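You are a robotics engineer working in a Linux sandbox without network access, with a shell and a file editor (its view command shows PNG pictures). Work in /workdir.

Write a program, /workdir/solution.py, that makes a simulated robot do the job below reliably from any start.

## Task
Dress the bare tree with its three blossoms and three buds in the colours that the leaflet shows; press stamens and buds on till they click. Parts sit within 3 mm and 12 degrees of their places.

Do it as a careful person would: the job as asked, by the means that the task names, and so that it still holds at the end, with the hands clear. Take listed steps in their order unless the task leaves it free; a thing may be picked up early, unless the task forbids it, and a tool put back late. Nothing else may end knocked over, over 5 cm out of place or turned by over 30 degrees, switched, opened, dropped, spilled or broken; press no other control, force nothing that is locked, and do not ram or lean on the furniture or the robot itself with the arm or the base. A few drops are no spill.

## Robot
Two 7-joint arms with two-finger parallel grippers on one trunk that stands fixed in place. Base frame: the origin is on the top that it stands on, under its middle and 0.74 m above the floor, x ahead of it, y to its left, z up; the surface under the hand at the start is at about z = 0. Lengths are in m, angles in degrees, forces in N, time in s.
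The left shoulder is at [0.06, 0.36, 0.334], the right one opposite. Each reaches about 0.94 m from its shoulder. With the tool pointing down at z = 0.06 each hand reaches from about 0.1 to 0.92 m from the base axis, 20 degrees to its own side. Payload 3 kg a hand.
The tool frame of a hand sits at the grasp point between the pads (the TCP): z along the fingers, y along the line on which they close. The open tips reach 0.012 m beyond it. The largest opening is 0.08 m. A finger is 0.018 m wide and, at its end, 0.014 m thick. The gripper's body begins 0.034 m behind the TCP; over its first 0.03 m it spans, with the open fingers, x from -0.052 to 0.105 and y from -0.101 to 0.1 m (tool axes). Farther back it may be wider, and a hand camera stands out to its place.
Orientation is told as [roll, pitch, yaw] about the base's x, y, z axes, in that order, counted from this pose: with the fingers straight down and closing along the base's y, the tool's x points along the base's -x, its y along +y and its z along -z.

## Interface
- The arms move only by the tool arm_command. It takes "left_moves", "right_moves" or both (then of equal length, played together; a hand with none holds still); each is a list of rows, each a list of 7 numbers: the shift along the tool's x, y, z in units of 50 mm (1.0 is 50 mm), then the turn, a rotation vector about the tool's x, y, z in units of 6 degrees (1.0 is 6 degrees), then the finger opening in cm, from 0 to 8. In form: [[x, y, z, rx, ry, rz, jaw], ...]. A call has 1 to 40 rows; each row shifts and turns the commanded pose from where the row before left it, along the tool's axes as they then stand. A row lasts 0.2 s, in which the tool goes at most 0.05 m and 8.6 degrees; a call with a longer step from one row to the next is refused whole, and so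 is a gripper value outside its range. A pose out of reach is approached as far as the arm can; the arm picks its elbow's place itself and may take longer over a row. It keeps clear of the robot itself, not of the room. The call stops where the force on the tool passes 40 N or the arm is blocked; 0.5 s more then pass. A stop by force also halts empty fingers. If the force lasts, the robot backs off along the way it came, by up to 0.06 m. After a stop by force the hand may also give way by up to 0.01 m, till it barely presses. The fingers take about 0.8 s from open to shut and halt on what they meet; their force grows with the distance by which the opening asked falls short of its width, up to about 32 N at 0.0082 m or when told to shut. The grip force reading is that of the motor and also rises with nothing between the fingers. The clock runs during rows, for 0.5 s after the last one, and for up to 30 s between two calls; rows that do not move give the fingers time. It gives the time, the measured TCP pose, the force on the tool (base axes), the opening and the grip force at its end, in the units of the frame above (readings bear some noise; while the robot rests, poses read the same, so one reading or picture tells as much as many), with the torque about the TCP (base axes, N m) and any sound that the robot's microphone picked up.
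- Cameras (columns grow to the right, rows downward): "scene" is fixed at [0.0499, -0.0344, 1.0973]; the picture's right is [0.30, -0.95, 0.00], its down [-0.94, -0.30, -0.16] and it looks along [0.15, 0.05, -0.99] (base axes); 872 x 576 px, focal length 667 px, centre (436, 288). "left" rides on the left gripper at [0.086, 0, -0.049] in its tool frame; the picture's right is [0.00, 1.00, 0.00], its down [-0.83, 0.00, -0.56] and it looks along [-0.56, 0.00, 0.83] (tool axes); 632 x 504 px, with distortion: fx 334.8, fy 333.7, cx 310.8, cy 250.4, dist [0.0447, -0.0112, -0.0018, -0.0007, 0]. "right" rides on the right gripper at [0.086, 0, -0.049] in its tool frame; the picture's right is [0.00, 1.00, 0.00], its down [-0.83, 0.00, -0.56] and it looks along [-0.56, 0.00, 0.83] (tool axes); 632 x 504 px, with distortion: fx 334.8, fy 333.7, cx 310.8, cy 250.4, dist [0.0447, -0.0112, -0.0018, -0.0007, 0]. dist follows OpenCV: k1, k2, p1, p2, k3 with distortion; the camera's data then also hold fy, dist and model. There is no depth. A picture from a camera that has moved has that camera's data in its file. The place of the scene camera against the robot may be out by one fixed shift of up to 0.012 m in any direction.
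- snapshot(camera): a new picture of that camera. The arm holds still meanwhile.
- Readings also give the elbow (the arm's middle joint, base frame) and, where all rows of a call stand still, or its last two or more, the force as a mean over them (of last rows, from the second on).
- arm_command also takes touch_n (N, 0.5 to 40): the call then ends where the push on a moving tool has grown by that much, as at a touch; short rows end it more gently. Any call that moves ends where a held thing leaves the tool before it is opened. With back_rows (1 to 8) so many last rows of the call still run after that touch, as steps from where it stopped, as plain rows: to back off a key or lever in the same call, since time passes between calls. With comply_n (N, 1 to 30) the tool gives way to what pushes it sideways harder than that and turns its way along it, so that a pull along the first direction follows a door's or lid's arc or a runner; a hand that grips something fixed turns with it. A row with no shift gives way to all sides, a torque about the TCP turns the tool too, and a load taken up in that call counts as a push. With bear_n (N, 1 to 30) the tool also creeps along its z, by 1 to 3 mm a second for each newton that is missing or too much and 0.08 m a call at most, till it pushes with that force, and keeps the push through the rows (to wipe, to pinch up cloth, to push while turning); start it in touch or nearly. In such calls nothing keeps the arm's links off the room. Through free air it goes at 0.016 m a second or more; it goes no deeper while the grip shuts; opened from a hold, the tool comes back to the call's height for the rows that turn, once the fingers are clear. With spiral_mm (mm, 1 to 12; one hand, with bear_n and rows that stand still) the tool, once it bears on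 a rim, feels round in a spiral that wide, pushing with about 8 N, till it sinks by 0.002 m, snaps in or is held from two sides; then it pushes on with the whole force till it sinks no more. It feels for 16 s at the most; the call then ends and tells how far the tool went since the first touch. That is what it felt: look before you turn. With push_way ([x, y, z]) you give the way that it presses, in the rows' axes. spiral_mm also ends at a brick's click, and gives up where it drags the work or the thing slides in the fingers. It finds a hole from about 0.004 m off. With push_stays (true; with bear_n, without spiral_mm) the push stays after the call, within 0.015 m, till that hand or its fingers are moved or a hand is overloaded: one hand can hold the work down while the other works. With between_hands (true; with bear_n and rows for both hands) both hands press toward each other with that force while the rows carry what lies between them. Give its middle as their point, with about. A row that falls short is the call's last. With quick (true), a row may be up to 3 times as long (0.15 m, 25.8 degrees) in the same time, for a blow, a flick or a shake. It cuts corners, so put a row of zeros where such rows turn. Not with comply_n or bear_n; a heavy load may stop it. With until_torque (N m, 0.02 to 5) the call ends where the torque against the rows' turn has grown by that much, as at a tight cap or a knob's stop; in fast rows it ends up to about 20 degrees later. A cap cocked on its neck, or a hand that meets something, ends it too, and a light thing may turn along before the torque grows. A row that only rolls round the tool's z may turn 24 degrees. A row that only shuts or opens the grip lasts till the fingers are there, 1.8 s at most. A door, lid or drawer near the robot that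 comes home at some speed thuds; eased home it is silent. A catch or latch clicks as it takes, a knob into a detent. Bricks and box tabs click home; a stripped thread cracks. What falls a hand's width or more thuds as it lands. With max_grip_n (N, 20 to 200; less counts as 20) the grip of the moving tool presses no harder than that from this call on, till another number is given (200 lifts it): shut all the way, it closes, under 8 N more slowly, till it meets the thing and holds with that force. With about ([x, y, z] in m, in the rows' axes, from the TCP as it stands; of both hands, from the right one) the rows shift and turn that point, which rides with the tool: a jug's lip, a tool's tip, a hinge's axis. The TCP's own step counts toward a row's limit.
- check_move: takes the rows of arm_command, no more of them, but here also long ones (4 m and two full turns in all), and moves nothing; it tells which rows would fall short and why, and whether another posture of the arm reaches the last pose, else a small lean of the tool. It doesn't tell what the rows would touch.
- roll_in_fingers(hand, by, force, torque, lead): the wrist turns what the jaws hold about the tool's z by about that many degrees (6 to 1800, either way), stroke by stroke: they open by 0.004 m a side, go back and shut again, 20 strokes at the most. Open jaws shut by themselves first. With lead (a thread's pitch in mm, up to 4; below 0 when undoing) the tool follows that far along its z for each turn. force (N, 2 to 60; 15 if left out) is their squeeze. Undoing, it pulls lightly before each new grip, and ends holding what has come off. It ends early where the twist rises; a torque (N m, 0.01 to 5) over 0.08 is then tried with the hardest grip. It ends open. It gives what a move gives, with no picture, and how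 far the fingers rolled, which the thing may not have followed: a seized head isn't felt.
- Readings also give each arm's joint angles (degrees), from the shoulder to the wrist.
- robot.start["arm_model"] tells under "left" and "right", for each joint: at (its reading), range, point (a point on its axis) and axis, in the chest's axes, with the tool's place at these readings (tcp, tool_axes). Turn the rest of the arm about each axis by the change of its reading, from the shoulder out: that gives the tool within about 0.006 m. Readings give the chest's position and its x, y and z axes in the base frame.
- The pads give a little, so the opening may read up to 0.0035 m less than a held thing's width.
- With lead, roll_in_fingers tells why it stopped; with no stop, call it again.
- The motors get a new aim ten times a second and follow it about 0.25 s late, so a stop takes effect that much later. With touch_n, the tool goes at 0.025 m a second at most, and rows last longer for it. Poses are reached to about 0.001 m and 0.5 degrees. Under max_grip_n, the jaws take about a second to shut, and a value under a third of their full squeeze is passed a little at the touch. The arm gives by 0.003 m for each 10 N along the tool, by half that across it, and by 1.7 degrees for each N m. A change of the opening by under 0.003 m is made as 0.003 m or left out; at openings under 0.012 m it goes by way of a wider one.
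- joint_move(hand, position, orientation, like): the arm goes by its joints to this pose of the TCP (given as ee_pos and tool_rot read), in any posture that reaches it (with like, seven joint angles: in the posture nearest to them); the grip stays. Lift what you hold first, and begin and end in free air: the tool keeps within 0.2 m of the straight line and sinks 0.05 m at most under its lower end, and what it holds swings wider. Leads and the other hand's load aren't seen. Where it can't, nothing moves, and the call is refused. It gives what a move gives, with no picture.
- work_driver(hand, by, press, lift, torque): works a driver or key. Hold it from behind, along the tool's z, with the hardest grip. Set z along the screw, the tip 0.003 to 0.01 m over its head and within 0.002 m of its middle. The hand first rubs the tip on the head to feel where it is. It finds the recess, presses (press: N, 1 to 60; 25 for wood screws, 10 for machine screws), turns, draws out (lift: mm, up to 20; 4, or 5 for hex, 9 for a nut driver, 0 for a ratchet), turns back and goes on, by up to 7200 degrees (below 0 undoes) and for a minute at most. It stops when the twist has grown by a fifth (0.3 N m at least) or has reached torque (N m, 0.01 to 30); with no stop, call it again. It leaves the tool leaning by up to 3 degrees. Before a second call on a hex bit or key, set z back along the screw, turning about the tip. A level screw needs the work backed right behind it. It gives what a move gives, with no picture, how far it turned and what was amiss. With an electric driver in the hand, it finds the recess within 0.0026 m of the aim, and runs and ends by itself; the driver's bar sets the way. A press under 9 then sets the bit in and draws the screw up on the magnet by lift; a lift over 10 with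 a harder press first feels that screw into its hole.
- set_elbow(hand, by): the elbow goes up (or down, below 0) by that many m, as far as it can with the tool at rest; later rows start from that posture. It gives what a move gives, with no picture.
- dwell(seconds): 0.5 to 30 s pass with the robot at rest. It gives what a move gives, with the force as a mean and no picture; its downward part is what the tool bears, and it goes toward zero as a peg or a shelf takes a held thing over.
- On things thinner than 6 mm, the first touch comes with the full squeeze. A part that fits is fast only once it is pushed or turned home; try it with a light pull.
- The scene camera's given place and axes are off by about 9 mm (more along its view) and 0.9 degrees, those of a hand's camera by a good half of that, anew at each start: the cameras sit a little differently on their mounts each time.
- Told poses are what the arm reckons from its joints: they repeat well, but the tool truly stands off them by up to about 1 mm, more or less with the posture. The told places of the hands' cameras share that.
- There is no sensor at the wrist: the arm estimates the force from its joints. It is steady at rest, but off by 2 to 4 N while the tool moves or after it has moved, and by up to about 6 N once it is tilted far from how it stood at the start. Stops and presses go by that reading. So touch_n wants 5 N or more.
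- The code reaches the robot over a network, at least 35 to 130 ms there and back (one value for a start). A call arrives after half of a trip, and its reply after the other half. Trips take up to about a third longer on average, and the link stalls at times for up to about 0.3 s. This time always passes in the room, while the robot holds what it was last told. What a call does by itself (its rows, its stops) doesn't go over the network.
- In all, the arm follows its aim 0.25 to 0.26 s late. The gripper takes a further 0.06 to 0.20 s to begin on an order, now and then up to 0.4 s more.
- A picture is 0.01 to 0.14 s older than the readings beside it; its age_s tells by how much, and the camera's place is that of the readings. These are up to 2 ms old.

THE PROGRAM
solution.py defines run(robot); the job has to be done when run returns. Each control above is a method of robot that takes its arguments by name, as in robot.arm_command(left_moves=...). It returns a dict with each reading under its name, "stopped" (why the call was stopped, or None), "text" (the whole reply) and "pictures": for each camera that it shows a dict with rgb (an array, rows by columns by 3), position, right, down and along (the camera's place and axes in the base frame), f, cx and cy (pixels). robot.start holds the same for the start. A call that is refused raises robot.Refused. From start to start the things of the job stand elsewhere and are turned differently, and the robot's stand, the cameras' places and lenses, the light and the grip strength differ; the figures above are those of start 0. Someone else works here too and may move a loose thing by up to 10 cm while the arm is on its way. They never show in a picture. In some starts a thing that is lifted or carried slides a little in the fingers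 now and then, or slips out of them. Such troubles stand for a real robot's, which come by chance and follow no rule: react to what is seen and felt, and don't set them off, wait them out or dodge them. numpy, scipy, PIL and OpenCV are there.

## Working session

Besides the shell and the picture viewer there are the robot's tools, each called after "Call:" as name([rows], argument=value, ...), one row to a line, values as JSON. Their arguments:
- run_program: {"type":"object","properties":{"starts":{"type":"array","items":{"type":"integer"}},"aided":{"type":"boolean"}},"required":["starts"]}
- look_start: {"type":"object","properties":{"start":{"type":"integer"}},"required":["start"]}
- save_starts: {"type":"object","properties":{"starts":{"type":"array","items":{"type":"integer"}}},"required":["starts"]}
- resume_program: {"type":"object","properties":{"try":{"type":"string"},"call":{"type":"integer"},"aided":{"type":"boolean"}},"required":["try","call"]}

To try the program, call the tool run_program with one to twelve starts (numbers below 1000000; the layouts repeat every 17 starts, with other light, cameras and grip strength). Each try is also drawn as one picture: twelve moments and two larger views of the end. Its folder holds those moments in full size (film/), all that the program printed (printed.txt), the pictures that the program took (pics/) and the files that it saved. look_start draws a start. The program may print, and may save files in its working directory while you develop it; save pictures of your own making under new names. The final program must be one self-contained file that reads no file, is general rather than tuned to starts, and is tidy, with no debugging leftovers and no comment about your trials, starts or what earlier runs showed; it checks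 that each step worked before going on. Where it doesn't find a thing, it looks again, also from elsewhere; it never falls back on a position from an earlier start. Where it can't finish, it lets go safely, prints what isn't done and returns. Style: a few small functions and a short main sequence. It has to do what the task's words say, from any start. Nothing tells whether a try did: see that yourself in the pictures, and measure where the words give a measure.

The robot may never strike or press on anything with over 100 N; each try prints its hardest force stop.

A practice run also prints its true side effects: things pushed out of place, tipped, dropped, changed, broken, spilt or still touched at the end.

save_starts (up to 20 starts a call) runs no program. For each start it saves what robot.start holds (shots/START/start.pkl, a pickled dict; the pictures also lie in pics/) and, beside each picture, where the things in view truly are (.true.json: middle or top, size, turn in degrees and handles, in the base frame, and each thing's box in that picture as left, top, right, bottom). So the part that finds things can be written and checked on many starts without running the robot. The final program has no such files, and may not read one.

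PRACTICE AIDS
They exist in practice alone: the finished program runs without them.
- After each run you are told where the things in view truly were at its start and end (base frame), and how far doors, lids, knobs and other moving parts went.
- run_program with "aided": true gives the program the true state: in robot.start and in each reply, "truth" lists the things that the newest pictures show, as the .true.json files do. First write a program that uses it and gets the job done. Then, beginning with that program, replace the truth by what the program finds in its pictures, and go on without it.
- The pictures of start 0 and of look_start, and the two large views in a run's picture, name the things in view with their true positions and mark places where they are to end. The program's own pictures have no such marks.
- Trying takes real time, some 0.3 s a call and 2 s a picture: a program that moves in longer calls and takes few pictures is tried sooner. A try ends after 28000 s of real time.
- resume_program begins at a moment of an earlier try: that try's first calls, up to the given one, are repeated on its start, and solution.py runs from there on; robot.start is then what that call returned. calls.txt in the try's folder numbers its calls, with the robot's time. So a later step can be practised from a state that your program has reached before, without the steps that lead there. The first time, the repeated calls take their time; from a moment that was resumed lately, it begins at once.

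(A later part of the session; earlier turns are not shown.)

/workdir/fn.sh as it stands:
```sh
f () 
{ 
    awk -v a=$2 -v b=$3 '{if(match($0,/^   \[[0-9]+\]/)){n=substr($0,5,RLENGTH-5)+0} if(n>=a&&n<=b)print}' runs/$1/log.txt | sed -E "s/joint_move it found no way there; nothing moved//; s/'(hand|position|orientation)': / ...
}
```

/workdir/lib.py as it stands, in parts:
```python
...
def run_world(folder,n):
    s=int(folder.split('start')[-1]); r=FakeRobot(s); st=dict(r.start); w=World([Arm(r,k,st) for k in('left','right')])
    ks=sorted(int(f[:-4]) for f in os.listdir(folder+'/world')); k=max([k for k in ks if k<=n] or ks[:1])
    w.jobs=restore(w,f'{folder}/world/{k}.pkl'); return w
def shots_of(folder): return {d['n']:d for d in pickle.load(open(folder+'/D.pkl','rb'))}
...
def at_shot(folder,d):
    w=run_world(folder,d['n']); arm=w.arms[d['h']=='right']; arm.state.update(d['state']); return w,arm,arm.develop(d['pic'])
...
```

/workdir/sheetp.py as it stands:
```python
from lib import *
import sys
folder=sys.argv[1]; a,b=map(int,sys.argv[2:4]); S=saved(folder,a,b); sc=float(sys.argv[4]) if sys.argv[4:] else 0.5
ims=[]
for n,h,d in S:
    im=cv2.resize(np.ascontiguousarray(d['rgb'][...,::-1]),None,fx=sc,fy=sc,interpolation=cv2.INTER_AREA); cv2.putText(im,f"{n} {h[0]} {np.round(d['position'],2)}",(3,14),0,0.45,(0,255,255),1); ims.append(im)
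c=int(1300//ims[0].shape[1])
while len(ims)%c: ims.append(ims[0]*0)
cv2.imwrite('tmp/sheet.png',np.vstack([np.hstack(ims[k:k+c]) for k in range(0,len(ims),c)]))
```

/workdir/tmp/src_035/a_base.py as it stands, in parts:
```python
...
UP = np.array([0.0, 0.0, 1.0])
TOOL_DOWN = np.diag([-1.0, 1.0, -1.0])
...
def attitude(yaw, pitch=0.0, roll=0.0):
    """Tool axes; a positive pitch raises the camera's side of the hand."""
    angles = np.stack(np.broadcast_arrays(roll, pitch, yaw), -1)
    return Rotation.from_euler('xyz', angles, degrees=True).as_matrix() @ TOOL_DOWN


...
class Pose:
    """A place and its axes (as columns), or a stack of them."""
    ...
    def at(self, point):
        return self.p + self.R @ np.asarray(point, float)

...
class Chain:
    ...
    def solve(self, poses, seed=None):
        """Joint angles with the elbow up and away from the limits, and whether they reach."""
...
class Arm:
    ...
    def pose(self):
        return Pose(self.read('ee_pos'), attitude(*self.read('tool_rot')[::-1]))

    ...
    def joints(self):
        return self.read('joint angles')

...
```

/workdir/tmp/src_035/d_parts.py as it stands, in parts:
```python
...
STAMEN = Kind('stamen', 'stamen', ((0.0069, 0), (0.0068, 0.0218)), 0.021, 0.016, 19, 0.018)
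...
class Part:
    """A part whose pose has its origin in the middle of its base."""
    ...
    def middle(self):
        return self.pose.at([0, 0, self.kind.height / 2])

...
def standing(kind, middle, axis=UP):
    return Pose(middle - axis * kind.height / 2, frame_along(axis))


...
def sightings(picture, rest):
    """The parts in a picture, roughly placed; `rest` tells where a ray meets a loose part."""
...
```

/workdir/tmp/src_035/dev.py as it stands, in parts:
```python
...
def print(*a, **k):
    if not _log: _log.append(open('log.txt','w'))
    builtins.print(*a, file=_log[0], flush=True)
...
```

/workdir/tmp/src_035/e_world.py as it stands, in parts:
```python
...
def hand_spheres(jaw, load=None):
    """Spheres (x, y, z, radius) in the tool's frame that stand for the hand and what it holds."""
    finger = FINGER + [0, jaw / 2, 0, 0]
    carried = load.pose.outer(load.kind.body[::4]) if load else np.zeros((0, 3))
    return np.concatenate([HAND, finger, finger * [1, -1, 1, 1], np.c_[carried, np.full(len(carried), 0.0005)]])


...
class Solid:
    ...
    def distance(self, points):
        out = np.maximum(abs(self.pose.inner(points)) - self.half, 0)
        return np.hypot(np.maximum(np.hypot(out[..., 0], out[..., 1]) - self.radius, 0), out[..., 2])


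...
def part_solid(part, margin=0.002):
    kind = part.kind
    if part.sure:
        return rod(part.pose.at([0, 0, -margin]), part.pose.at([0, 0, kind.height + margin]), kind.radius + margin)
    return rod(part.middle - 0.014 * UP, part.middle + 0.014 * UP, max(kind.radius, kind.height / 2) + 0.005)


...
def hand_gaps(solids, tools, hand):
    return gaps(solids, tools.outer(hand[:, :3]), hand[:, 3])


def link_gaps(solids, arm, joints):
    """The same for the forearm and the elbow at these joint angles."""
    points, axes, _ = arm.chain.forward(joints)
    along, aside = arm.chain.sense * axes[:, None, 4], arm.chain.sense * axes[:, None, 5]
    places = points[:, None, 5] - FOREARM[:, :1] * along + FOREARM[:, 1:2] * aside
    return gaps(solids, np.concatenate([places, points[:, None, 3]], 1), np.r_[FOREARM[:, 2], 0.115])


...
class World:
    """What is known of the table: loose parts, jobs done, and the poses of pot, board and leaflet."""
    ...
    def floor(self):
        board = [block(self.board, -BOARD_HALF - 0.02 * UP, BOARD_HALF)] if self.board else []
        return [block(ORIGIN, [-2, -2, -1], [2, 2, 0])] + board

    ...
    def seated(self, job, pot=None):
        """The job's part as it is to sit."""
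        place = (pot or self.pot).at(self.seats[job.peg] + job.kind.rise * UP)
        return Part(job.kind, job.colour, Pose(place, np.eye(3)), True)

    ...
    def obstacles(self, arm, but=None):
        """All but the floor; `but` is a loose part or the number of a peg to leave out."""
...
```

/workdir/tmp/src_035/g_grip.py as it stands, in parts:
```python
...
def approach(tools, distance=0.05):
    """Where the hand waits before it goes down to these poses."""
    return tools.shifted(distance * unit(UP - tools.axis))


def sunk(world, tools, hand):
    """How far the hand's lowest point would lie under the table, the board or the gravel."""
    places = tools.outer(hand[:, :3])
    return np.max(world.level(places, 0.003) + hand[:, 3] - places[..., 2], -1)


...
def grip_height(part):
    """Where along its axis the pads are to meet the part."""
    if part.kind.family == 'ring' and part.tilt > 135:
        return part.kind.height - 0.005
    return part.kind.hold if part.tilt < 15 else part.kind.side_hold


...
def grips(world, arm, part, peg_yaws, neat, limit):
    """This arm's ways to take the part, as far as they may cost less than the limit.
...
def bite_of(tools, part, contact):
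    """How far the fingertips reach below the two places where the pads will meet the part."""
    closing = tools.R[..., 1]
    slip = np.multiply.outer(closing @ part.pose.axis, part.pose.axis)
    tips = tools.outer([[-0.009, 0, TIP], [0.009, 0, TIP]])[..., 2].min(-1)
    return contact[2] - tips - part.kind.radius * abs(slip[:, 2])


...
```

```bash
cd /workdir && . ./fn.sh; f 036_start2003 76 90 250; echo ------; sed -n 416,464p runs/036_start2010/log.txt | cut -c1-260
```

```text
   [76] arm_c left [0.3823, 0.5741, 0.0567] [-0.4, 64.8, 99.6] w=0.0701   
   [77] joint left [0.3894, 0.5361, 0.0702] [18.6, 24.7, 106.9] w=0.0701 err 0.6 dq 0.4 J [-36, 16, 2, 142, 21, 50, 51]  
   [78] joint left [0.3968, 0.4972, 0.0689] [0.0, 0.1, 99.9] w=0.0701 err 0.4 dq 1.1 J [-21, 7, -1, 162, 1, 11, 77]  
still there red large ring True [ 0.  -0.4  0. ] 1.0
   [80] arm_c left [0.3967, 0.4969, 0.0194] [0.0, 0.2, 100.0] w=0.0701   
   [81] arm_c left [0.3964, 0.4968, 0.0192] [0.1, 0.2, 99.9] w=0.0552   
   [82] arm_c left [0.3964, 0.4971, 0.0684] [0.1, 0.2, 99.9] w=0.0552   
   [83] joint left [0.4154, 0.426, 0.0946] [0.1, 0.6, 78.9] w=0.0552 err 0.7 dq 6.0 J [-15, 1, 5, 163, 2, 16, 67]  
   [84] joint left [0.417, 0.3848, 0.1092] [-0.1, 0.4, 67.1] w=0.0112 err 21.5 dq 10.9 J [-11, -2, 7, 164, 2, 19, 61] stopped (left hand): the held thing left the tool; the commanded pose is now the measured  
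Trying again: the left arm stopped on its way.
   [85] arm_c left [0.4163, 0.3856, 0.2703] [-0.1, 0.1, 67.0] w=0.0   
   [86] joint left [0.4523, 0.3458, 0.292] [5.9, 10.0, 45.3] w=0.0 err 0.3 dq 0.6 J [-4, -18, 4, 142, 5, 67, 43]  
Trying again: the red large ring has slipped out of the fingers.
   [87] joint left [0.4722, 0.4199, 0.3211] [0.0, 33.7, -0.2] w=0.0 err 0.2 dq 1.9 J [-4, 0, -2, 119, -4, 95, -6]  
   [89] joint left [0.3579, 0.5011, 0.2967] [-0.1, 49.9, 5.1] w=0.0 err 0.9 dq 8.0 J [-10, -3, -8, 129, -10, 103, -11]  
------
JOB yellow stamen on peg 3
   [381] t=564.5 joint left [0.2396, 0.0491, 0.19] [-1.1, 2.7, -45.1] F[-0.7, -1.2, -0.1] w=0.0245 err 0.6 dq 1.5 J [58, -17, 1, 161, 3, 39, 12]  
   [382] t=566.0 joint left [0.1958, 0.0237, 0.1621] [-0.1, 5.1, -19.7] F[0.2, -0.1, 0.9] w=0.0245 err 0.6 dq 1.0 J [69, -12, -2, 160, 6, 35, 42]  
   [384] t=569.1 joint left [0.2034, 0.0063, 0.1075] [0.1, 20.0, -160.1] F[-1.3, 0.0, -1.4] w=0.0245 err 0.4 dq 4.7 J [68, 2, 3, 156, -44, 30, -49]  
measure yellow stamen 0.95 [0.2239 0.0109 0.016 ] [-0.7691  0.638   0.0366]
GRIP yellow stamen [0.2322 0.0039 0.0159] [-0.7697  0.6385  0.    ] left regrips 2 cost 468
   [386] t=580.6 arm_c left [0.2035, 0.0058, 0.1076] [0.0, 20.0, -160.1] F[-0.8, -0.1, -1.4] w=0.0335   
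   [387] t=585.6 joint left [0.1912, 0.0439, 0.1746] [2.3, -14.0, -14.6] F[-1.6, -0.2, -1.5] w=0.0335 err 0.3 dq 0.8 J [68, -20, 1, 169, -27, 28, 78]  
   [388] t=587.2 joint left [0.2134, 0.0124, 0.0754] [1.7, -13.0, -13.6] F[-1.1, -1.1, -0.7] w=0.0335 err 0.7 dq 4.9 J [65, 8, -4, 158, -57, 12, 103]  
still there yellow stamen True [ 0.1  0.4 -0.8] 0.73
   [390] t=589.9 arm_c left [0.2187, 0.0113, 0.0249] [1.7, -13.0, -13.6] F[-1.6, -0.2, -0.5] w=0.0335   
   [391] t=590.9 arm_c left [0.2187, 0.0113, 0.025] [1.7, -13.0, -13.6] F[-1.5, -0.4, -0.5] w=0.013   
   [392] t=592.6 arm_c left [0.2137, 0.0126, 0.0664] [1.7, -13.0, -13.6] F[-1.5, 0.0, -0.4] w=0.0  stopped in row 6 (left hand): the held thing left the tool; the commanded pose is now the  
Trying again: the yellow stamen did not come up.
   [393] t=594.6 joint left [0.1991, 0.0187, 0.121] [4.7, -8.3, -15.2] F[-1.2, -0.5, -1.4] w=0.0 err 0.9 dq 3.4 J [70, -4, -3, 162, -26, 23, 77]  
   [394] t=596.2 joint left [0.1846, 0.0233, 0.1625] [0.0, 4.8, -20.0] F[-0.1, 0.5, -1.1] w=0.0 err 0.2 dq 1.3 J [68, -12, 1, 161, 7, 34, 43]  
   [396] t=599.1 joint left [0.197, -0.002, 0.1079] [0.0, 20.0, -140.2] F[-0.5, 0.8, -1.9] w=0.0 err 0.7 dq 6.8 J [69, 4, 4, 152, -32, 37, -39]  
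measure yellow stamen 0.74 [0.2447 0.0063 0.0194] [-0.0042  0.0495  0.9988]
Trying again: no hand can take the yellow stamen.
   [398] t=623.1 joint left [0.2236, -0.0008, 0.1091] [-0.2, 20.0, -160.0] F[-2.1, -0.7, -2.4] w=0.0 err 0.5 dq 5.0 J [66, 4, 2, 154, -44, 30, -52]  
   [400] t=626.7 joint left [0.2139, 0.0062, 0.1644] [-0.1, 5.0, -0.1] F[-0.6, -0.4, -0.2] w=0.0 err 0.2 dq 1.7 J [64, -8, 1, 157, 9, 34, 58]  
   [402] t=627.8 joint left [0.2141, 0.0062, 0.1623] [-0.1, 5.0, 0.0] F[-0.9, -0.1, -0.1] w=0.0 err 0.4 dq 1.7 J [64, -8, 1, 157, 9, 33, 58]  
   [404] t=629.7 joint left [0.2169, 0.0039, 0.1507] [5.4, 2.2, -52.6] F[-0.4, 1.2, -1.5] w=0.0 err 0.7 dq 2.1 J [65, -5, 2, 156, -8, 33, 21]  
   [405] t=632.2 joint left [0.2245, -0.0013, 0.1071] [0.0, 20.1, -160.2] F[-1.4, 0.5, -1.2] w=0.0 err 0.3 dq 7.9 J [63, 4, 5, 154, -45, 29, -51]  
   [407] t=633.3 joint left [0.2245, -0.0012, 0.1072] [0.1, 20.1, -160.0] F[-1.5, 0.6, -1.2] w=0.0 err 0.3 dq 7.8 J [63, 4, 5, 154, -45, 30, -51]  
   [409] t=636.5 joint left [0.2167, 0.0053, 0.1607] [2.2, 2.2, -26.0] F[-0.1, 0.3, -0.1] w=0.0 err 0.6 dq 2.6 J [64, -7, 3, 156, 0, 34, 40]  
   [410] t=637.7 joint left [0.2146, 0.0064, 0.1622] [0.0, 4.8, 0.4] F[0.2, 0.1, -0.7] w=0.0 err 0.3 dq 4.1 J [62, -8, 4, 157, 9, 33, 58]  
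   [412] t=639.3 joint left [0.2162, 0.0172, 0.1622] [-0.1, 4.9, -20.3] F[0.7, 0.4, -0.2] w=0.0 err 0.6 dq 2.4 J [63, -9, 2, 158, 7, 35, 39]  
   [414] t=642.4 joint left [0.2239, -0.0016, 0.1072] [-0.1, 20.2, -160.2] F[-0.8, 1.2, -1.6] w=0.0 err 0.3 dq 9.0 J [62, 4, 6, 153, -45, 30, -51]  
   [416] t=643.7 joint left [0.2239, -0.0016, 0.1073] [-0.1, 20.2, -160.0] F[-0.7, 1.1, -1.6] w=0.0 err 0.4 dq 9.0 J [62, 4, 6, 153, -45, 30, -51]  
   [418] t=646.8 joint left [0.2164, 0.0168, 0.1625] [-0.1, 4.9, -19.9] F[0.2, -0.7, 0.1] w=0.0 err 0.5 dq 2.7 J [63, -9, 2, 158, 7, 35, 39]  
   [420] t=648.0 joint left [0.2163, 0.0167, 0.1622] [-0.1, 4.9, -20.1] F[0.0, -0.5, -0.2] w=0.0 err 0.3 dq 2.7 J [63, -9, 2, 158, 7, 35, 39]  
   [422] t=651.1 joint left [0.2242, -0.0019, 0.1069] [-0.1, 20.3, -160.1] F[-0.9, -0.2, -1.1] w=0.0 err 0.5 dq 9.2 J [62, 4, 6, 153, -45, 30, -51]  
   [424] t=652.4 joint left [0.2242, -0.0019, 0.107] [-0.1, 20.2, -159.9] F[-0.9, -0.3, -1.0] w=0.0 err 0.5 dq 9.2 J [62, 4, 6, 153, -45, 30, -51]  
   [426] t=655.6 joint left [0.2161, 0.0046, 0.1605] [2.6, 2.1, -26.1] F[0.6, 0.1, -1.4] w=0.0 err 0.3 dq 3.2 J [63, -7, 3, 156, 0, 34, 41]  
   [427] t=656.8 joint left [0.2143, 0.0055, 0.1627] [0.0, 4.9, 0.3] F[0.0, -0.4, 0.2] w=0.0 err 0.5 dq 4.4 J [62, -8, 4, 157, 9, 34, 58]  
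   [429] t=657.9 joint left [0.214, 0.0065, 0.1626] [0.0, 4.9, 0.0] F[0.0, -0.3, 0.1] w=0.0 err 0.5 dq 4.4 J [62, -8, 4, 157, 9, 34, 58]  
   [431] t=660.6 joint left [0.2212, 0.0009, 0.1323] [8.7, 9.8, -105.3] F[-0.2, -0.9, -1.3] w=0.0 err 0.7 dq 6.3 J [62, -1, 6, 155, -25, 31, -16]  
   [432] t=662.3 joint left [0.2245, -0.0011, 0.1066] [-0.1, 19.9, -160.3] F[-1.3, 0.8, -1.2] w=0.0 err 0.7 dq 10.1 J [61, 4, 7, 154, -45, 29, -51]  
   [434] t=663.6 joint left [0.2244, -0.0012, 0.1068] [0.0, 19.9, -160.1] F[-1.3, 0.9, -1.2] w=0.0 err 0.6 dq 10.1 J [61, 4, 7, 154, -45, 29, -51]  
   [436] t=666.8 joint left [0.2163, 0.017, 0.1622] [0.0, 5.0, -20.0] F[-1.2, 0.3, -0.7] w=0.0 err 0.3 dq 3.3 J [62, -9, 3, 158, 7, 35, 39]  
   [438] t=667.9 joint left [0.2169, 0.0164, 0.1622] [0.0, 5.0, -20.0] F[-1.4, 0.0, -0.8] w=0.0 err 0.3 dq 3.3 J [62, -9, 3, 158, 7, 35, 39]  
   [440] t=671.0 joint left [0.2247, -0.0019, 0.1071] [-0.1, 20.0, -160.4] F[-1.6, 0.5, -0.8] w=0.0 err 0.3 dq 9.8 J [61, 4, 7, 153, -45, 30, -51]  
   [442] t=672.4 joint left [0.2248, -0.0019, 0.1072] [-0.1, 20.0, -160.2] F[-1.6, 0.6, -0.8] w=0.0 err 0.3 dq 9.9 J [61, 4, 7, 153, -45, 30, -51]  
   [444] t=675.5 joint left [0.216, 0.0051, 0.1601] [2.4, 2.1, -26.2] F[-0.9, 0.1, -0.7] w=0.0 err 0.6 dq 2.7 J [64, -7, 3, 156, 0, 34, 40]  
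   [445] t=676.7 joint left [0.2143, 0.0056, 0.1626] [-0.2, 5.1, -0.1] F[0.6, 1.0, 0.0] w=0.0 err 0.5 dq 3.9 J [62, -8, 3, 157, 9, 34, 58]  
   [447] t=678.3 joint left [0.2164, 0.0164, 0.1622] [-0.2, 5.1, -20.1] F[-1.1, -0.1, -0.1] w=0.0 err 0.4 dq 2.3 J [63, -9, 2, 158, 7, 35, 39]  
   [449] t=681.4 joint left [0.225, -0.0016, 0.1069] [-0.1, 19.9, -160.3] F[-1.3, -0.7, -0.8] w=0.0 err 0.7 dq 9.0 J [62, 4, 6, 154, -45, 29, -52]  
RESULT yellow stamen on peg 3 False
```

```bash
cd /workdir && cat traps.py; cat src/d_parts.py; OMP_NUM_THREADS=1 python sheetp.py runs/036_start2010 420 470 0.66; ls runs/036_start2010/pics | awk -F_ '$1>400&&$1<480' | grep png | tr '\n' ' '
```

```text
from lib import *
import sys,time
def world():
    w=run_world('runs/029_start335',620); w.loose=[]; return w
def places(w):
    P,B=w.pot.p,w.board.p; r=0.0108; X,Y=[1,0,0],[0,1,0]; Lf=w.panel.p
    yield 'pot front',[(P+[-0.063-r,y,0],Y) for y in span(0.12,0.04)]
    yield 'pot back',[(P+[0.063+r,y,0],Y) for y in span(0.12,0.04)]
    yield 'pot sides',[(P+[x,s*(0.128+r),0],X) for s in(1,-1) for x in span(0.05,0.05)]
    yield 'board front',[(B+[-0.15-r,y,0],Y) for y in span(0.35,0.07)]
    yield 'board back',[(B+[0.15+r,y,0],Y) for y in span(0.35,0.07)]
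    yield 'board sides',[(B+[x,s*(0.38+r),0],X) for s in(1,-1) for x in span(0.12,0.12)]
    yield 'leaflet foot',[(np.array([0.518,B[1]+y-0.02,0]),Y) for y in span(0.2,0.1)]
    yield 'leaflet sides',[(np.array([x,B[1]-0.02+s*0.221,0]),X) for s in(1,-1) for x in (0.55,0.6,0.657)]
    yield 'back wall',[(np.array([B[0]+0.4-r,y,0]),Y) for y in (-0.55,-0.4,0.3,0.45)]
    yield 'side wall',[(np.array([x,B[1]-0.70+r,0]),X) for x in (0.2,0.35,0.5,0.6)]
def best(w,p,n=4):
    G=[g.cost for arm in w.arms for neat in (True,False) for _ in range(n) for g in grips(w,arm,p,[],neat,2000)]
    return f'{min(G):.0f}' if G else 'X'
if __name__=='__main__':
    w=world()
    for i,(name,L) in enumerate(places(w)):
        if i%2!=int(sys.argv[1]): continue
        out=[]; t=time.time()
        for m,ax in L:
            m=np.array(m,float); m[2]=w.level(m)+BUD.radius
            p=Part(BUD,'pink',standing(BUD,m,unit(ax)),True); w.loose=[p]; out.append(best(w,p))
        print(name,out,f'{time.time()-t:.0f}s',flush=True)
# ---------------------------------------------------------------- parts

@dataclass(frozen=True)
class Kind:
    """A sort of part."""
    name: str
    family: str
    profile: tuple     # (radius, height) pairs
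    hold: float        # the height at which it is gripped when it stands
    side_hold: float   # the same when it lies
    steady: float      # the tilt from which it still falls upright
    rise: float        # how high its base sits over its peg's seat

    @property
    def radius(self):
        return max(radius for radius, _ in self.profile)

    @property
    def height(self):
        return self.profile[-1][1]

    @property
    def body(self):
        return turned_body(self.profile)


HUB_HEIGHT = 0.009
LARGE = Kind('large ring', 'ring', ((0.010, 0), (0.021, 0.005), (0.028, 0.014), (0.028, 0.018)), 0.019, 0.017, 95, 0)
SMALL = Kind('small ring', 'ring', ((0.008, 0), (0.015, 0.004), (0.0195, 0.011), (0.0195, 0.015)),
             0.018, 0.014, 95, HUB_HEIGHT)
STAMEN = Kind('stamen', 'stamen', ((0.0069, 0), (0.0068, 0.0218)), 0.021, 0.016, 19, 0.018)
BUD = Kind('bud', 'bud', ((0.0074, 0), (0.0096, 0.004), (0.0104, 0.008), (0.0106, 0.016), (0.0083, 0.024), (0.0021, 0.0307)),
           0.018, 0.017, 19, 0)
HUB_TOP = turned_body([(0.0078, HUB_HEIGHT)])


@dataclass(eq=False)
class Part:
    """A part whose pose has its origin in the middle of its base."""
    kind: Kind
    colour: str
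    pose: Pose
    sure: bool = False

    @property
    def middle(self):
        return self.pose.at([0, 0, self.kind.height / 2])

    @property
    def tilt(self):
        return angle(self.pose.axis, UP)

    def __str__(self):
        return f'{self.colour} {self.kind.name}'


@dataclass(frozen=True)
class Job:
    """A part that is to sit on a peg."""
    peg: int
    kind: Kind
    colour: str

    def fits(self, part):
        return (part.kind, part.colour) == (self.kind, self.colour)

    def __str__(self):
        return f'{self.colour} {self.kind.name} on peg {self.peg + 1}'


def standing(kind, middle, axis=UP):
    return Pose(middle - axis * kind.height / 2, frame_along(axis))


def limeness(rgb):
    """Naught for wood, board and paper; above it for hubs and stamens, below it for pink and red."""
    red, blue = tints(rgb)
    return -blue - 1.5 * red


def petal_colour(colours):
    red, blue = tints(np.median(colours.reshape(-1, 3), 0))
    return 'white' if red < 0.35 else 'pink' if blue > 0.13 * red else 'red'


def circle(pose, radius, count=40):
    around = np.arange(count) * 2 * np.pi / count
    return pose.outer(radius * np.c_[np.cos(around), np.sin(around), np.zeros(count)])


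def likeness_to(picture, places):
    """A score that is highest for the colour that the picture shows at these places."""
    colour = np.log(np.median(picture.sample(places[None])[0], 0) + 6)

    def likeness(rgb):
        change = np.log(rgb + 6) - colour
        return -abs(change.mean(-1)) - 4 * change.std(-1)

    return likeness


def petal_reach(picture, top, radius, slack):
    """How far the petals reach all round the z axis of `top`, sought about the given radius."""
    near, far = (picture.project(circle(top, r)) for r in (radius, radius + 0.001))
    scale, likeness = length(far - near) / 0.001, likeness_to(picture, circle(top, radius - slack - 0.002))
    return radius + edges(picture, likeness, near, unit(far - near), slack * scale.mean())[0] / scale


def ring_at(picture, hub):
    """The ring round a hub that is seen at this place."""
    facing = Pose(hub, frame_along(unit(picture.camera.p - hub)))
    reach = np.percentile(petal_reach(picture, facing, 0.023, 0.008), 65)
    colour = petal_colour(picture.sample(circle(facing, 0.0125)[None]))
    return Part(LARGE if reach > 0.0232 else SMALL, colour, Pose(hub - HUB_HEIGHT * UP, np.eye(3)))


def sightings(picture, rest):
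    """The parts in a picture, roughly placed; `rest` tells where a ray meets a loose part."""
    rgb = cv2.GaussianBlur(picture.rgb, (0, 0), 0.8)
    (red, blue), lime = tints(rgb), limeness(rgb)
    yellow = (blue < -0.55) & (red > 0) & (lime > 0.25)
    pale = (lime > 0.14) & ~cv2.dilate(np.uint8(yellow | (red < -0.2)), np.ones((5, 5))).astype(bool)
    hubs, parts = [], []
    for mark, mask in (('hub', cv2.medianBlur(np.uint8(pale), 3)), ('yellow', yellow), ('rosy', lime < -0.7)):
        for hull in blobs(mask, 30, 3):
            place = rest(picture, middle_of(hull)) if in_plain_view(picture, hull[:, 0]).all() else None
            if place is None:
                continue
            rays = unit(picture.bearings(hull))
            size = length(place - picture.camera.p) * length(rays[:, None] - rays).max()
            if mark == 'hub' and 0.010 < size < 0.026 and cv2.contourArea(hull) > 0.04 * cv2.arcLength(hull, True) ** 2:
                hubs.append(middle_of(hull))
                parts.append(ring_at(picture, place))
            elif mark == 'yellow' and 0.011 < size < 0.05:
                parts.append(Part(STAMEN, 'yellow', standing(STAMEN, place)))
            elif mark == 'rosy' and 0.015 < size < 0.07 and all(cv2.pointPolygonTest(hull, hub, True) < -2 for hub in hubs):
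                colour = petal_colour(lookup(rgb, (hull + middle_of(hull)) / 2))
                kind = BUD if size < 0.032 and colour == 'pink' else SMALL if size < 0.047 else LARGE
                parts += [Part(kind, colour, standing(kind, place))] if colour != 'white' else []
    return parts


def with_petals(pictures, part):
    """The same part; a ring has its x axis turned towards the tip of one of its five petals."""
    if part.kind.family != 'ring':
        return part
    top = part.pose @ Pose((part.kind.height - 0.002) * UP, np.eye(3))
    reach = sum(petal_reach(picture, top, part.kind.radius - 0.001, 0.003) for picture in pictures)
    return replace(part, pose=part.pose.moved(np.r_[0, 0, 0, 0, 0, -np.angle(np.fft.fft(reach)[5]) / 5]))


def hubness(rgb):
    return np.clip(limeness(rgb), 0, 0.25) + 0.5 * np.log(rgb[..., 1] + 30)


def yellowness(rgb):
    return (rgb[..., 0] - rgb[..., 2]) / (rgb[..., 0].mean(1, keepdims=True) + 20)


def budness(rgb):
    """Pink or green, with the seam between the two closed up."""
    return cv2.morphologyEx(np.clip(abs(limeness(rgb)), 0, 1.2), cv2.MORPH_CLOSE, np.ones((1, 9)))


LOOKS = {'ring': (hubness, 0.08), 'stamen': (yellowness, 0.12), 'bud': (budness, 0.25)}


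def fit_part(pictures, kind, pivot, starts, spread, **options):
    """The best fit from some first guesses at the part's pose; `spread` counts in the pivot's frame."""
    body = HUB_TOP if kind.family == 'ring' else kind.body
    fits = []
    for start in starts:
        inner = pivot.inverse @ start
        pose, support = fit_outline(pictures, [inner.outer(body)], *LOOKS[kind.family], pivot, spread, **options)
        fits.append((pose @ inner, support))
    return max(fits, key=lambda fit: fit[1])


def beads(pictures, pose):
    """How orange the rim of a stamen is at the end that the pose takes for its top."""
    rim = circle(pose @ Pose(0.021 * UP, np.eye(3)), 0.0058)
    return sum(np.sort(tints(picture.sample(rim[None])[0])[0])[-14:].mean() for picture in pictures)


def misfit(pictures, ring):
    """By how many pixels the outline of the ring misses the edge of the petals."""
    misses = []
    for picture in pictures:
        points, normals = outline(picture, ring.pose.outer(ring.kind.body))
        likeness = likeness_to(picture, circle(ring.pose @ Pose(0.005 * UP, np.eye(3)), 0.013))
        misses.append(abs(edges(picture, likeness, picture.project(points), normals, 10)[0]).mean())
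    return np.mean(misses)


def crossing(pictures, places):
    """The point nearest to the rays from the cameras through these places, and its distance from them."""
    eyes = np.array([picture.camera.p for picture in pictures])
    rays = unit(np.array(places) - eyes)
    across = np.eye(3) - rays[:, :, None] * rays[:, None]
    point = np.linalg.solve(across.sum(0), np.einsum('kij,kj->i', across, eyes))
    return point, length(np.einsum('kij,kj->ki', across, point - eyes)).max()


def measure(pictures, seen):
    """The exact pose of a part from its sightings in some pictures, or None if they do not agree."""
    kind, ring = seen[0].kind, seen[0].kind.family == 'ring'
    mark = HUB_HEIGHT if ring else kind.height / 2
    point, miss = crossing(pictures, [part.pose.at(mark * UP) for part in seen])
    if miss > 0.006:
        return None
    leans = [(0, 0)] + [(lean, way) for lean in ((40,) if ring else (90,)) for way in range(0, 360, 60 if ring else 30)]
    frames = [turn(UP, way) @ turn([0, 1, 0], lean) for lean, way in leans + ([] if ring else [(180, 0)])]
    starts = [Pose(point - mark * R[:, 2], R) for R in frames]
    pose, support = fit_part(pictures, kind, Pose(point, np.eye(3)), starts, [0.005] * 3 + [30] * 3)
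    if support < 0.5:
        return None
    ends = [pose, pose @ Pose((HUB_HEIGHT if ring else kind.height) * UP, turn([1, 0, 0], 180))]
    if ring:
        best = min((Part(size, seen[0].colour, end, True) for size in (LARGE, SMALL) for end in ends),
                   key=lambda part: misfit(pictures, part))
        return best if misfit(pictures, best) < 4.5 else None
    return Part(kind, seen[0].colour, max(ends, key=lambda end: beads(pictures, end)) if kind is STAMEN else pose, True)


401_right.png 407_left.png 417_left.png 426_left.png 429_left.png 432_left.png 436_left.png 442_left.png 445_left.png 447_left.png 449_left.png 451_left.png 455_left.png 457_left.png 460_left.png 462_left.png 464_left.png 466_left.png 468_left.png 470_left.png 472_left.png 474_left.png 477_left.png 479_left.png 
```

View /workdir/tmp/sheet.png

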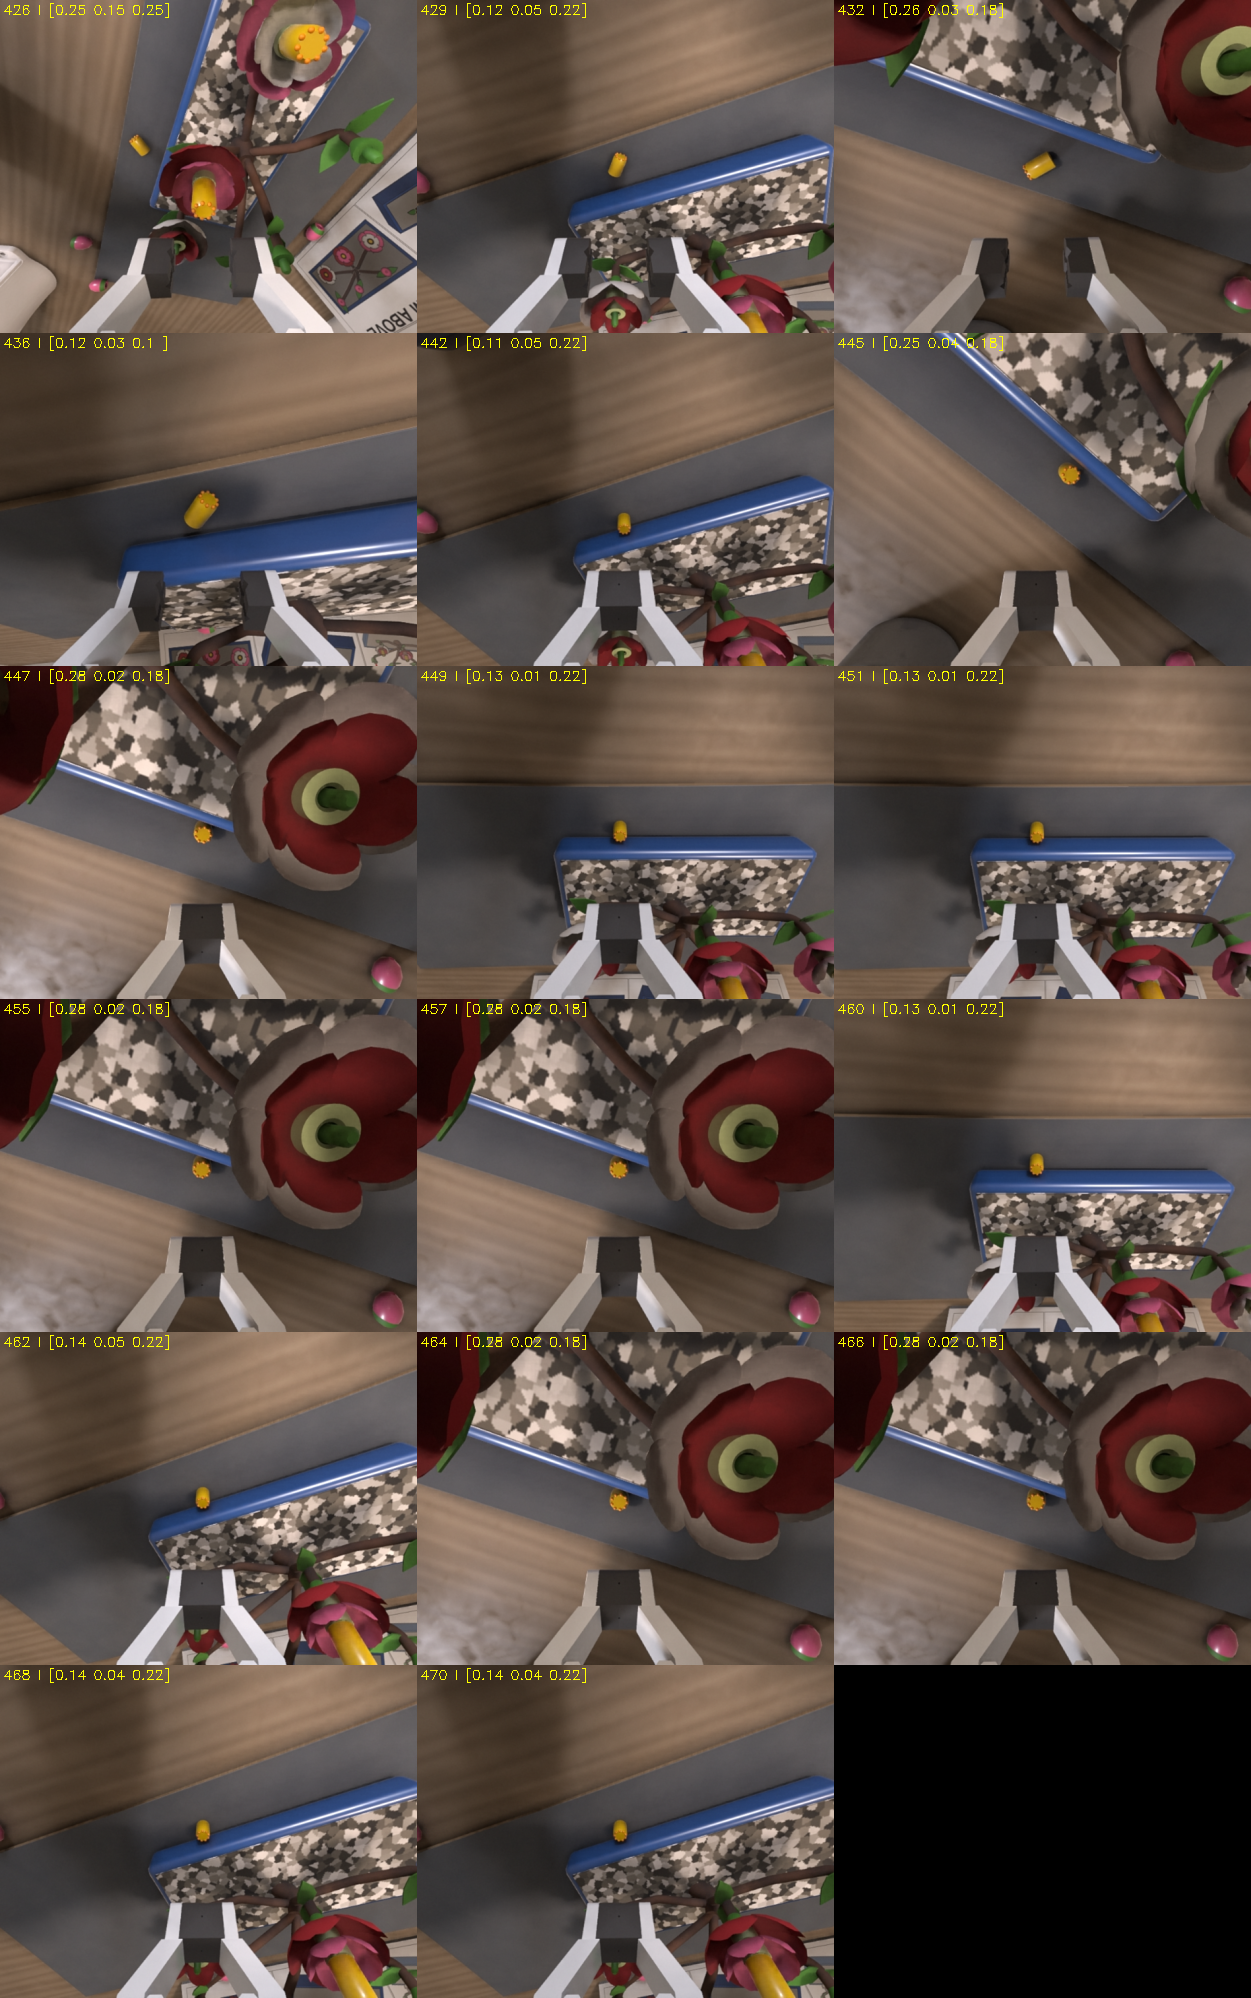

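```bash
cd /workdir && cat > t2.py <<'E'
from lib import *
import lib,time
F='runs/036_start2010'; D=shots_of(F)
for n in (397,399,403,406):
    if n in D:
        w,arm,p=at_shot(F,D[n]); print(n,p.camera.p,[(str(s),s.middle) for s in sightings(p,w.rest) if s.kind is STAMEN], end=' ')
        ray=np.linspace([0.2447,0.0063,0.022],p.camera.p,80); print(min(part_solid(w.seated(j),0).distance(ray).min() for j in w.done))
w=run_world(F,400); part=Part(STAMEN,'yellow',standing(STAMEN,np.array([0.2447,0.0063,0.0199])),True); w.loose=[part]
def best(w,p,n=3):
    G=[g for arm in w.arms for neat in (True,False) for _ in range(n) for g in grips(w,arm,p,[],neat,2000)]
    if not G: return 'X'
    g=min(G,key=lambda g:g.cost); return len(G),round(g.cost),g.arm.name,g.tool.p,Rotation.from_matrix(g.tool.R@TOOL_DOWN).as_euler('xyz',degrees=True).round(),g.joints.round()
print('all',best(w,part))
t0=World.tree
World.tree=lambda s:[x for x in t0(s) if x.radius!=0.032]; print('no leaves',best(w,part))
World.tree=lambda s:t0(s)[:1]; print('pot only',best(w,part))
d0=World.dressing; World.dressing=lambda s,but=None:[]; print('pot only, bare',best(w,part))
World.tree=t0; print('bare tree',best(w,part)); World.dressing=d0
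r0=World.robot; World.robot=lambda s,a:[]; print('no robot',best(w,part))
E
OMP_NUM_THREADS=1 python t2.py
```

```text
397 [0.2467 0.0387 0.1837] [('yellow stamen', array([0.2442, 0.0056, 0.018 ]))] 0.028937011996118197
399 [0.2839 0.0206 0.185 ] [] 0.007673798845848952
403 [0.1327 0.0072 0.2191] [('yellow stamen', array([0.2457, 0.0064, 0.018 ]))] 0.059078728599923275
406 [0.2848 0.02   0.1832] [] 0.007021861585025478
all X
no leaves X
pot only X
pot only, bare (645, 257, 'right', array([0.2433, 0.0063, 0.03  ]), array([ -1., -13.,   0.]), array([ 70.,  10.,  -8., 154., -44.,  16., 105.]))
bare tree (18, 328, 'left', array([0.24  , 0.0061, 0.03  ]), array([  -0.,   27., -177.]), array([ 73.,   9.,  -6., 153., -73.,  26., -41.]))
no robot (18, 431, 'right', array([0.2386, 0.0065, 0.03  ]), array([ -3.,  60., 178.]), array([ 94.,  19.,  -7., 149., -85.,  58., -13.]))
```

```bash
cd /workdir && cat > t3.py <<'E'
from lib import *
import lib,time
F='runs/036_start2010'
w=run_world(F,400); rng=np.random.default_rng(0)
def search(w,part,N=60000):
    out=[]
    for arm in w.arms:
        yaw=rng.uniform(0,360,N); pitch=rng.uniform(-50,80,N); roll=rng.uniform(-35,35,N); slide=rng.uniform(-0.008,0.008,N); up=rng.uniform(0,0.007,N)
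        R=attitude(yaw,pitch,roll); contact=part.pose.at(grip_height(part)*UP)
        tools=Pose(contact+slide[:,None]*attitude(yaw)[...,0]+up[:,None]*UP,R); jaw=2*part.kind.radius+0.008; hand=hand_spheres(jaw)
        ok=(sunk(w,tools,hand)<-0.001)&(bite_of(tools,part,contact)>0.001)
        tools=tools[ok]; A=np.c_[yaw,pitch,roll,slide*1000,up*1000][ok]; obs=w.obstacles(arm,part)
        room=np.concatenate([hand_gaps(obs,tools[k:k+4000],hand) for k in range(0,len(A),4000)])
        k=np.argsort(-room)[:1500]; tools,A,room=tools[k],A[k],room[k]
        J,reached=arm.chain.solve(tools); lg=link_gaps(obs+w.floor(),arm,J)
        relaxed=(abs(J[:,2])<45)&(abs(J[:,4])<105)&(abs(J[:,6]-arm.chain.middle[6])<151.5)
        tot=np.where(reached&relaxed,np.minimum(room,lg),-1)
        for k in np.argsort(-tot)[:4]: print(arm.name,A[k].round(),(room[k]*1000).round(1),(lg[k]*1000).round(1),J[k].round(), (hand_gaps(obs,approach(tools[k:k+1]),hand)*1000).round(1))
if __name__=='__main__':
    part=Part(STAMEN,'yellow',standing(STAMEN,np.array([0.2447,0.0063,0.0199])),True); w.loose=[part]
    search(w,part)
E
OMP_NUM_THREADS=1 timeout 550 python t3.py; (OMP_NUM_THREADS=1 timeout 300 python traps.py 0 & OMP_NUM_THREADS=1 timeout 300 python traps.py 1; wait)
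```

```text
left [  0. -18.  -8.   4.   3.] -6.0 10.6 [109.  28. -39. 160.  -8. -16.  82.] [-6.]
left [ 19. -12. -12.   6.   3.] -6.0 20.4 [102.  25. -31. 160.   2. -14.  91.] [-1.1]
left [ 10. -17.  -3.   5.   1.] -6.0 20.2 [111.  26. -41. 157. -16.  -2.  99.] [1.1]
left [ 12. -11.  -4.   4.   5.] -6.0 30.0 [ 94.  21. -30. 157. -21.  -1. 100.] [-6.]
right [ 29. -17. -31.   8.   5.] -2.1 30.0 [ 82.  22.  -9. 142. -49.  39.  94.] [12.6]
right [182.  43.  14.  -4.   6.] -3.6 30.0 [ 87.  23. -10. 143. -69.  44. -36.] [-7.]
right [182.  46.  17.  -6.   1.] -3.7 19.7 [ 89.  26. -10. 141. -65.  49. -35.] [7.7]
right [ 28. -12. -33.   5.   5.] -3.9 25.9 [ 81.  23.  -8. 140. -43.  43.  87.] [4.2]
pot back ['X', '663', '732', '587', '642', 'X', '414'] 22s
pot front ['784', 'X', 'X', 'X', 'X', 'X', 'X'] 23s
pot sides ['503', '587', '424', '530', '593', '772'] 20s
board front ['349', '332', '317', '339', '350', '387', '342', '338', '331', '329', '340'] 121s
board back ['331', '336', '396', '438', '939', '870', '649', '525', '326', '272', '277'] 127s
leaflet foot ['396', '540', 'X', 'X', '452'] 47s
board sides ['277', '290', '276', '280', '280', '284'] 91s
back wall ['X', 'X', 'X', 'X'] 19s
leaflet sides ['629', 'X', 'X', '460', 'X', 'X'] 51s
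```

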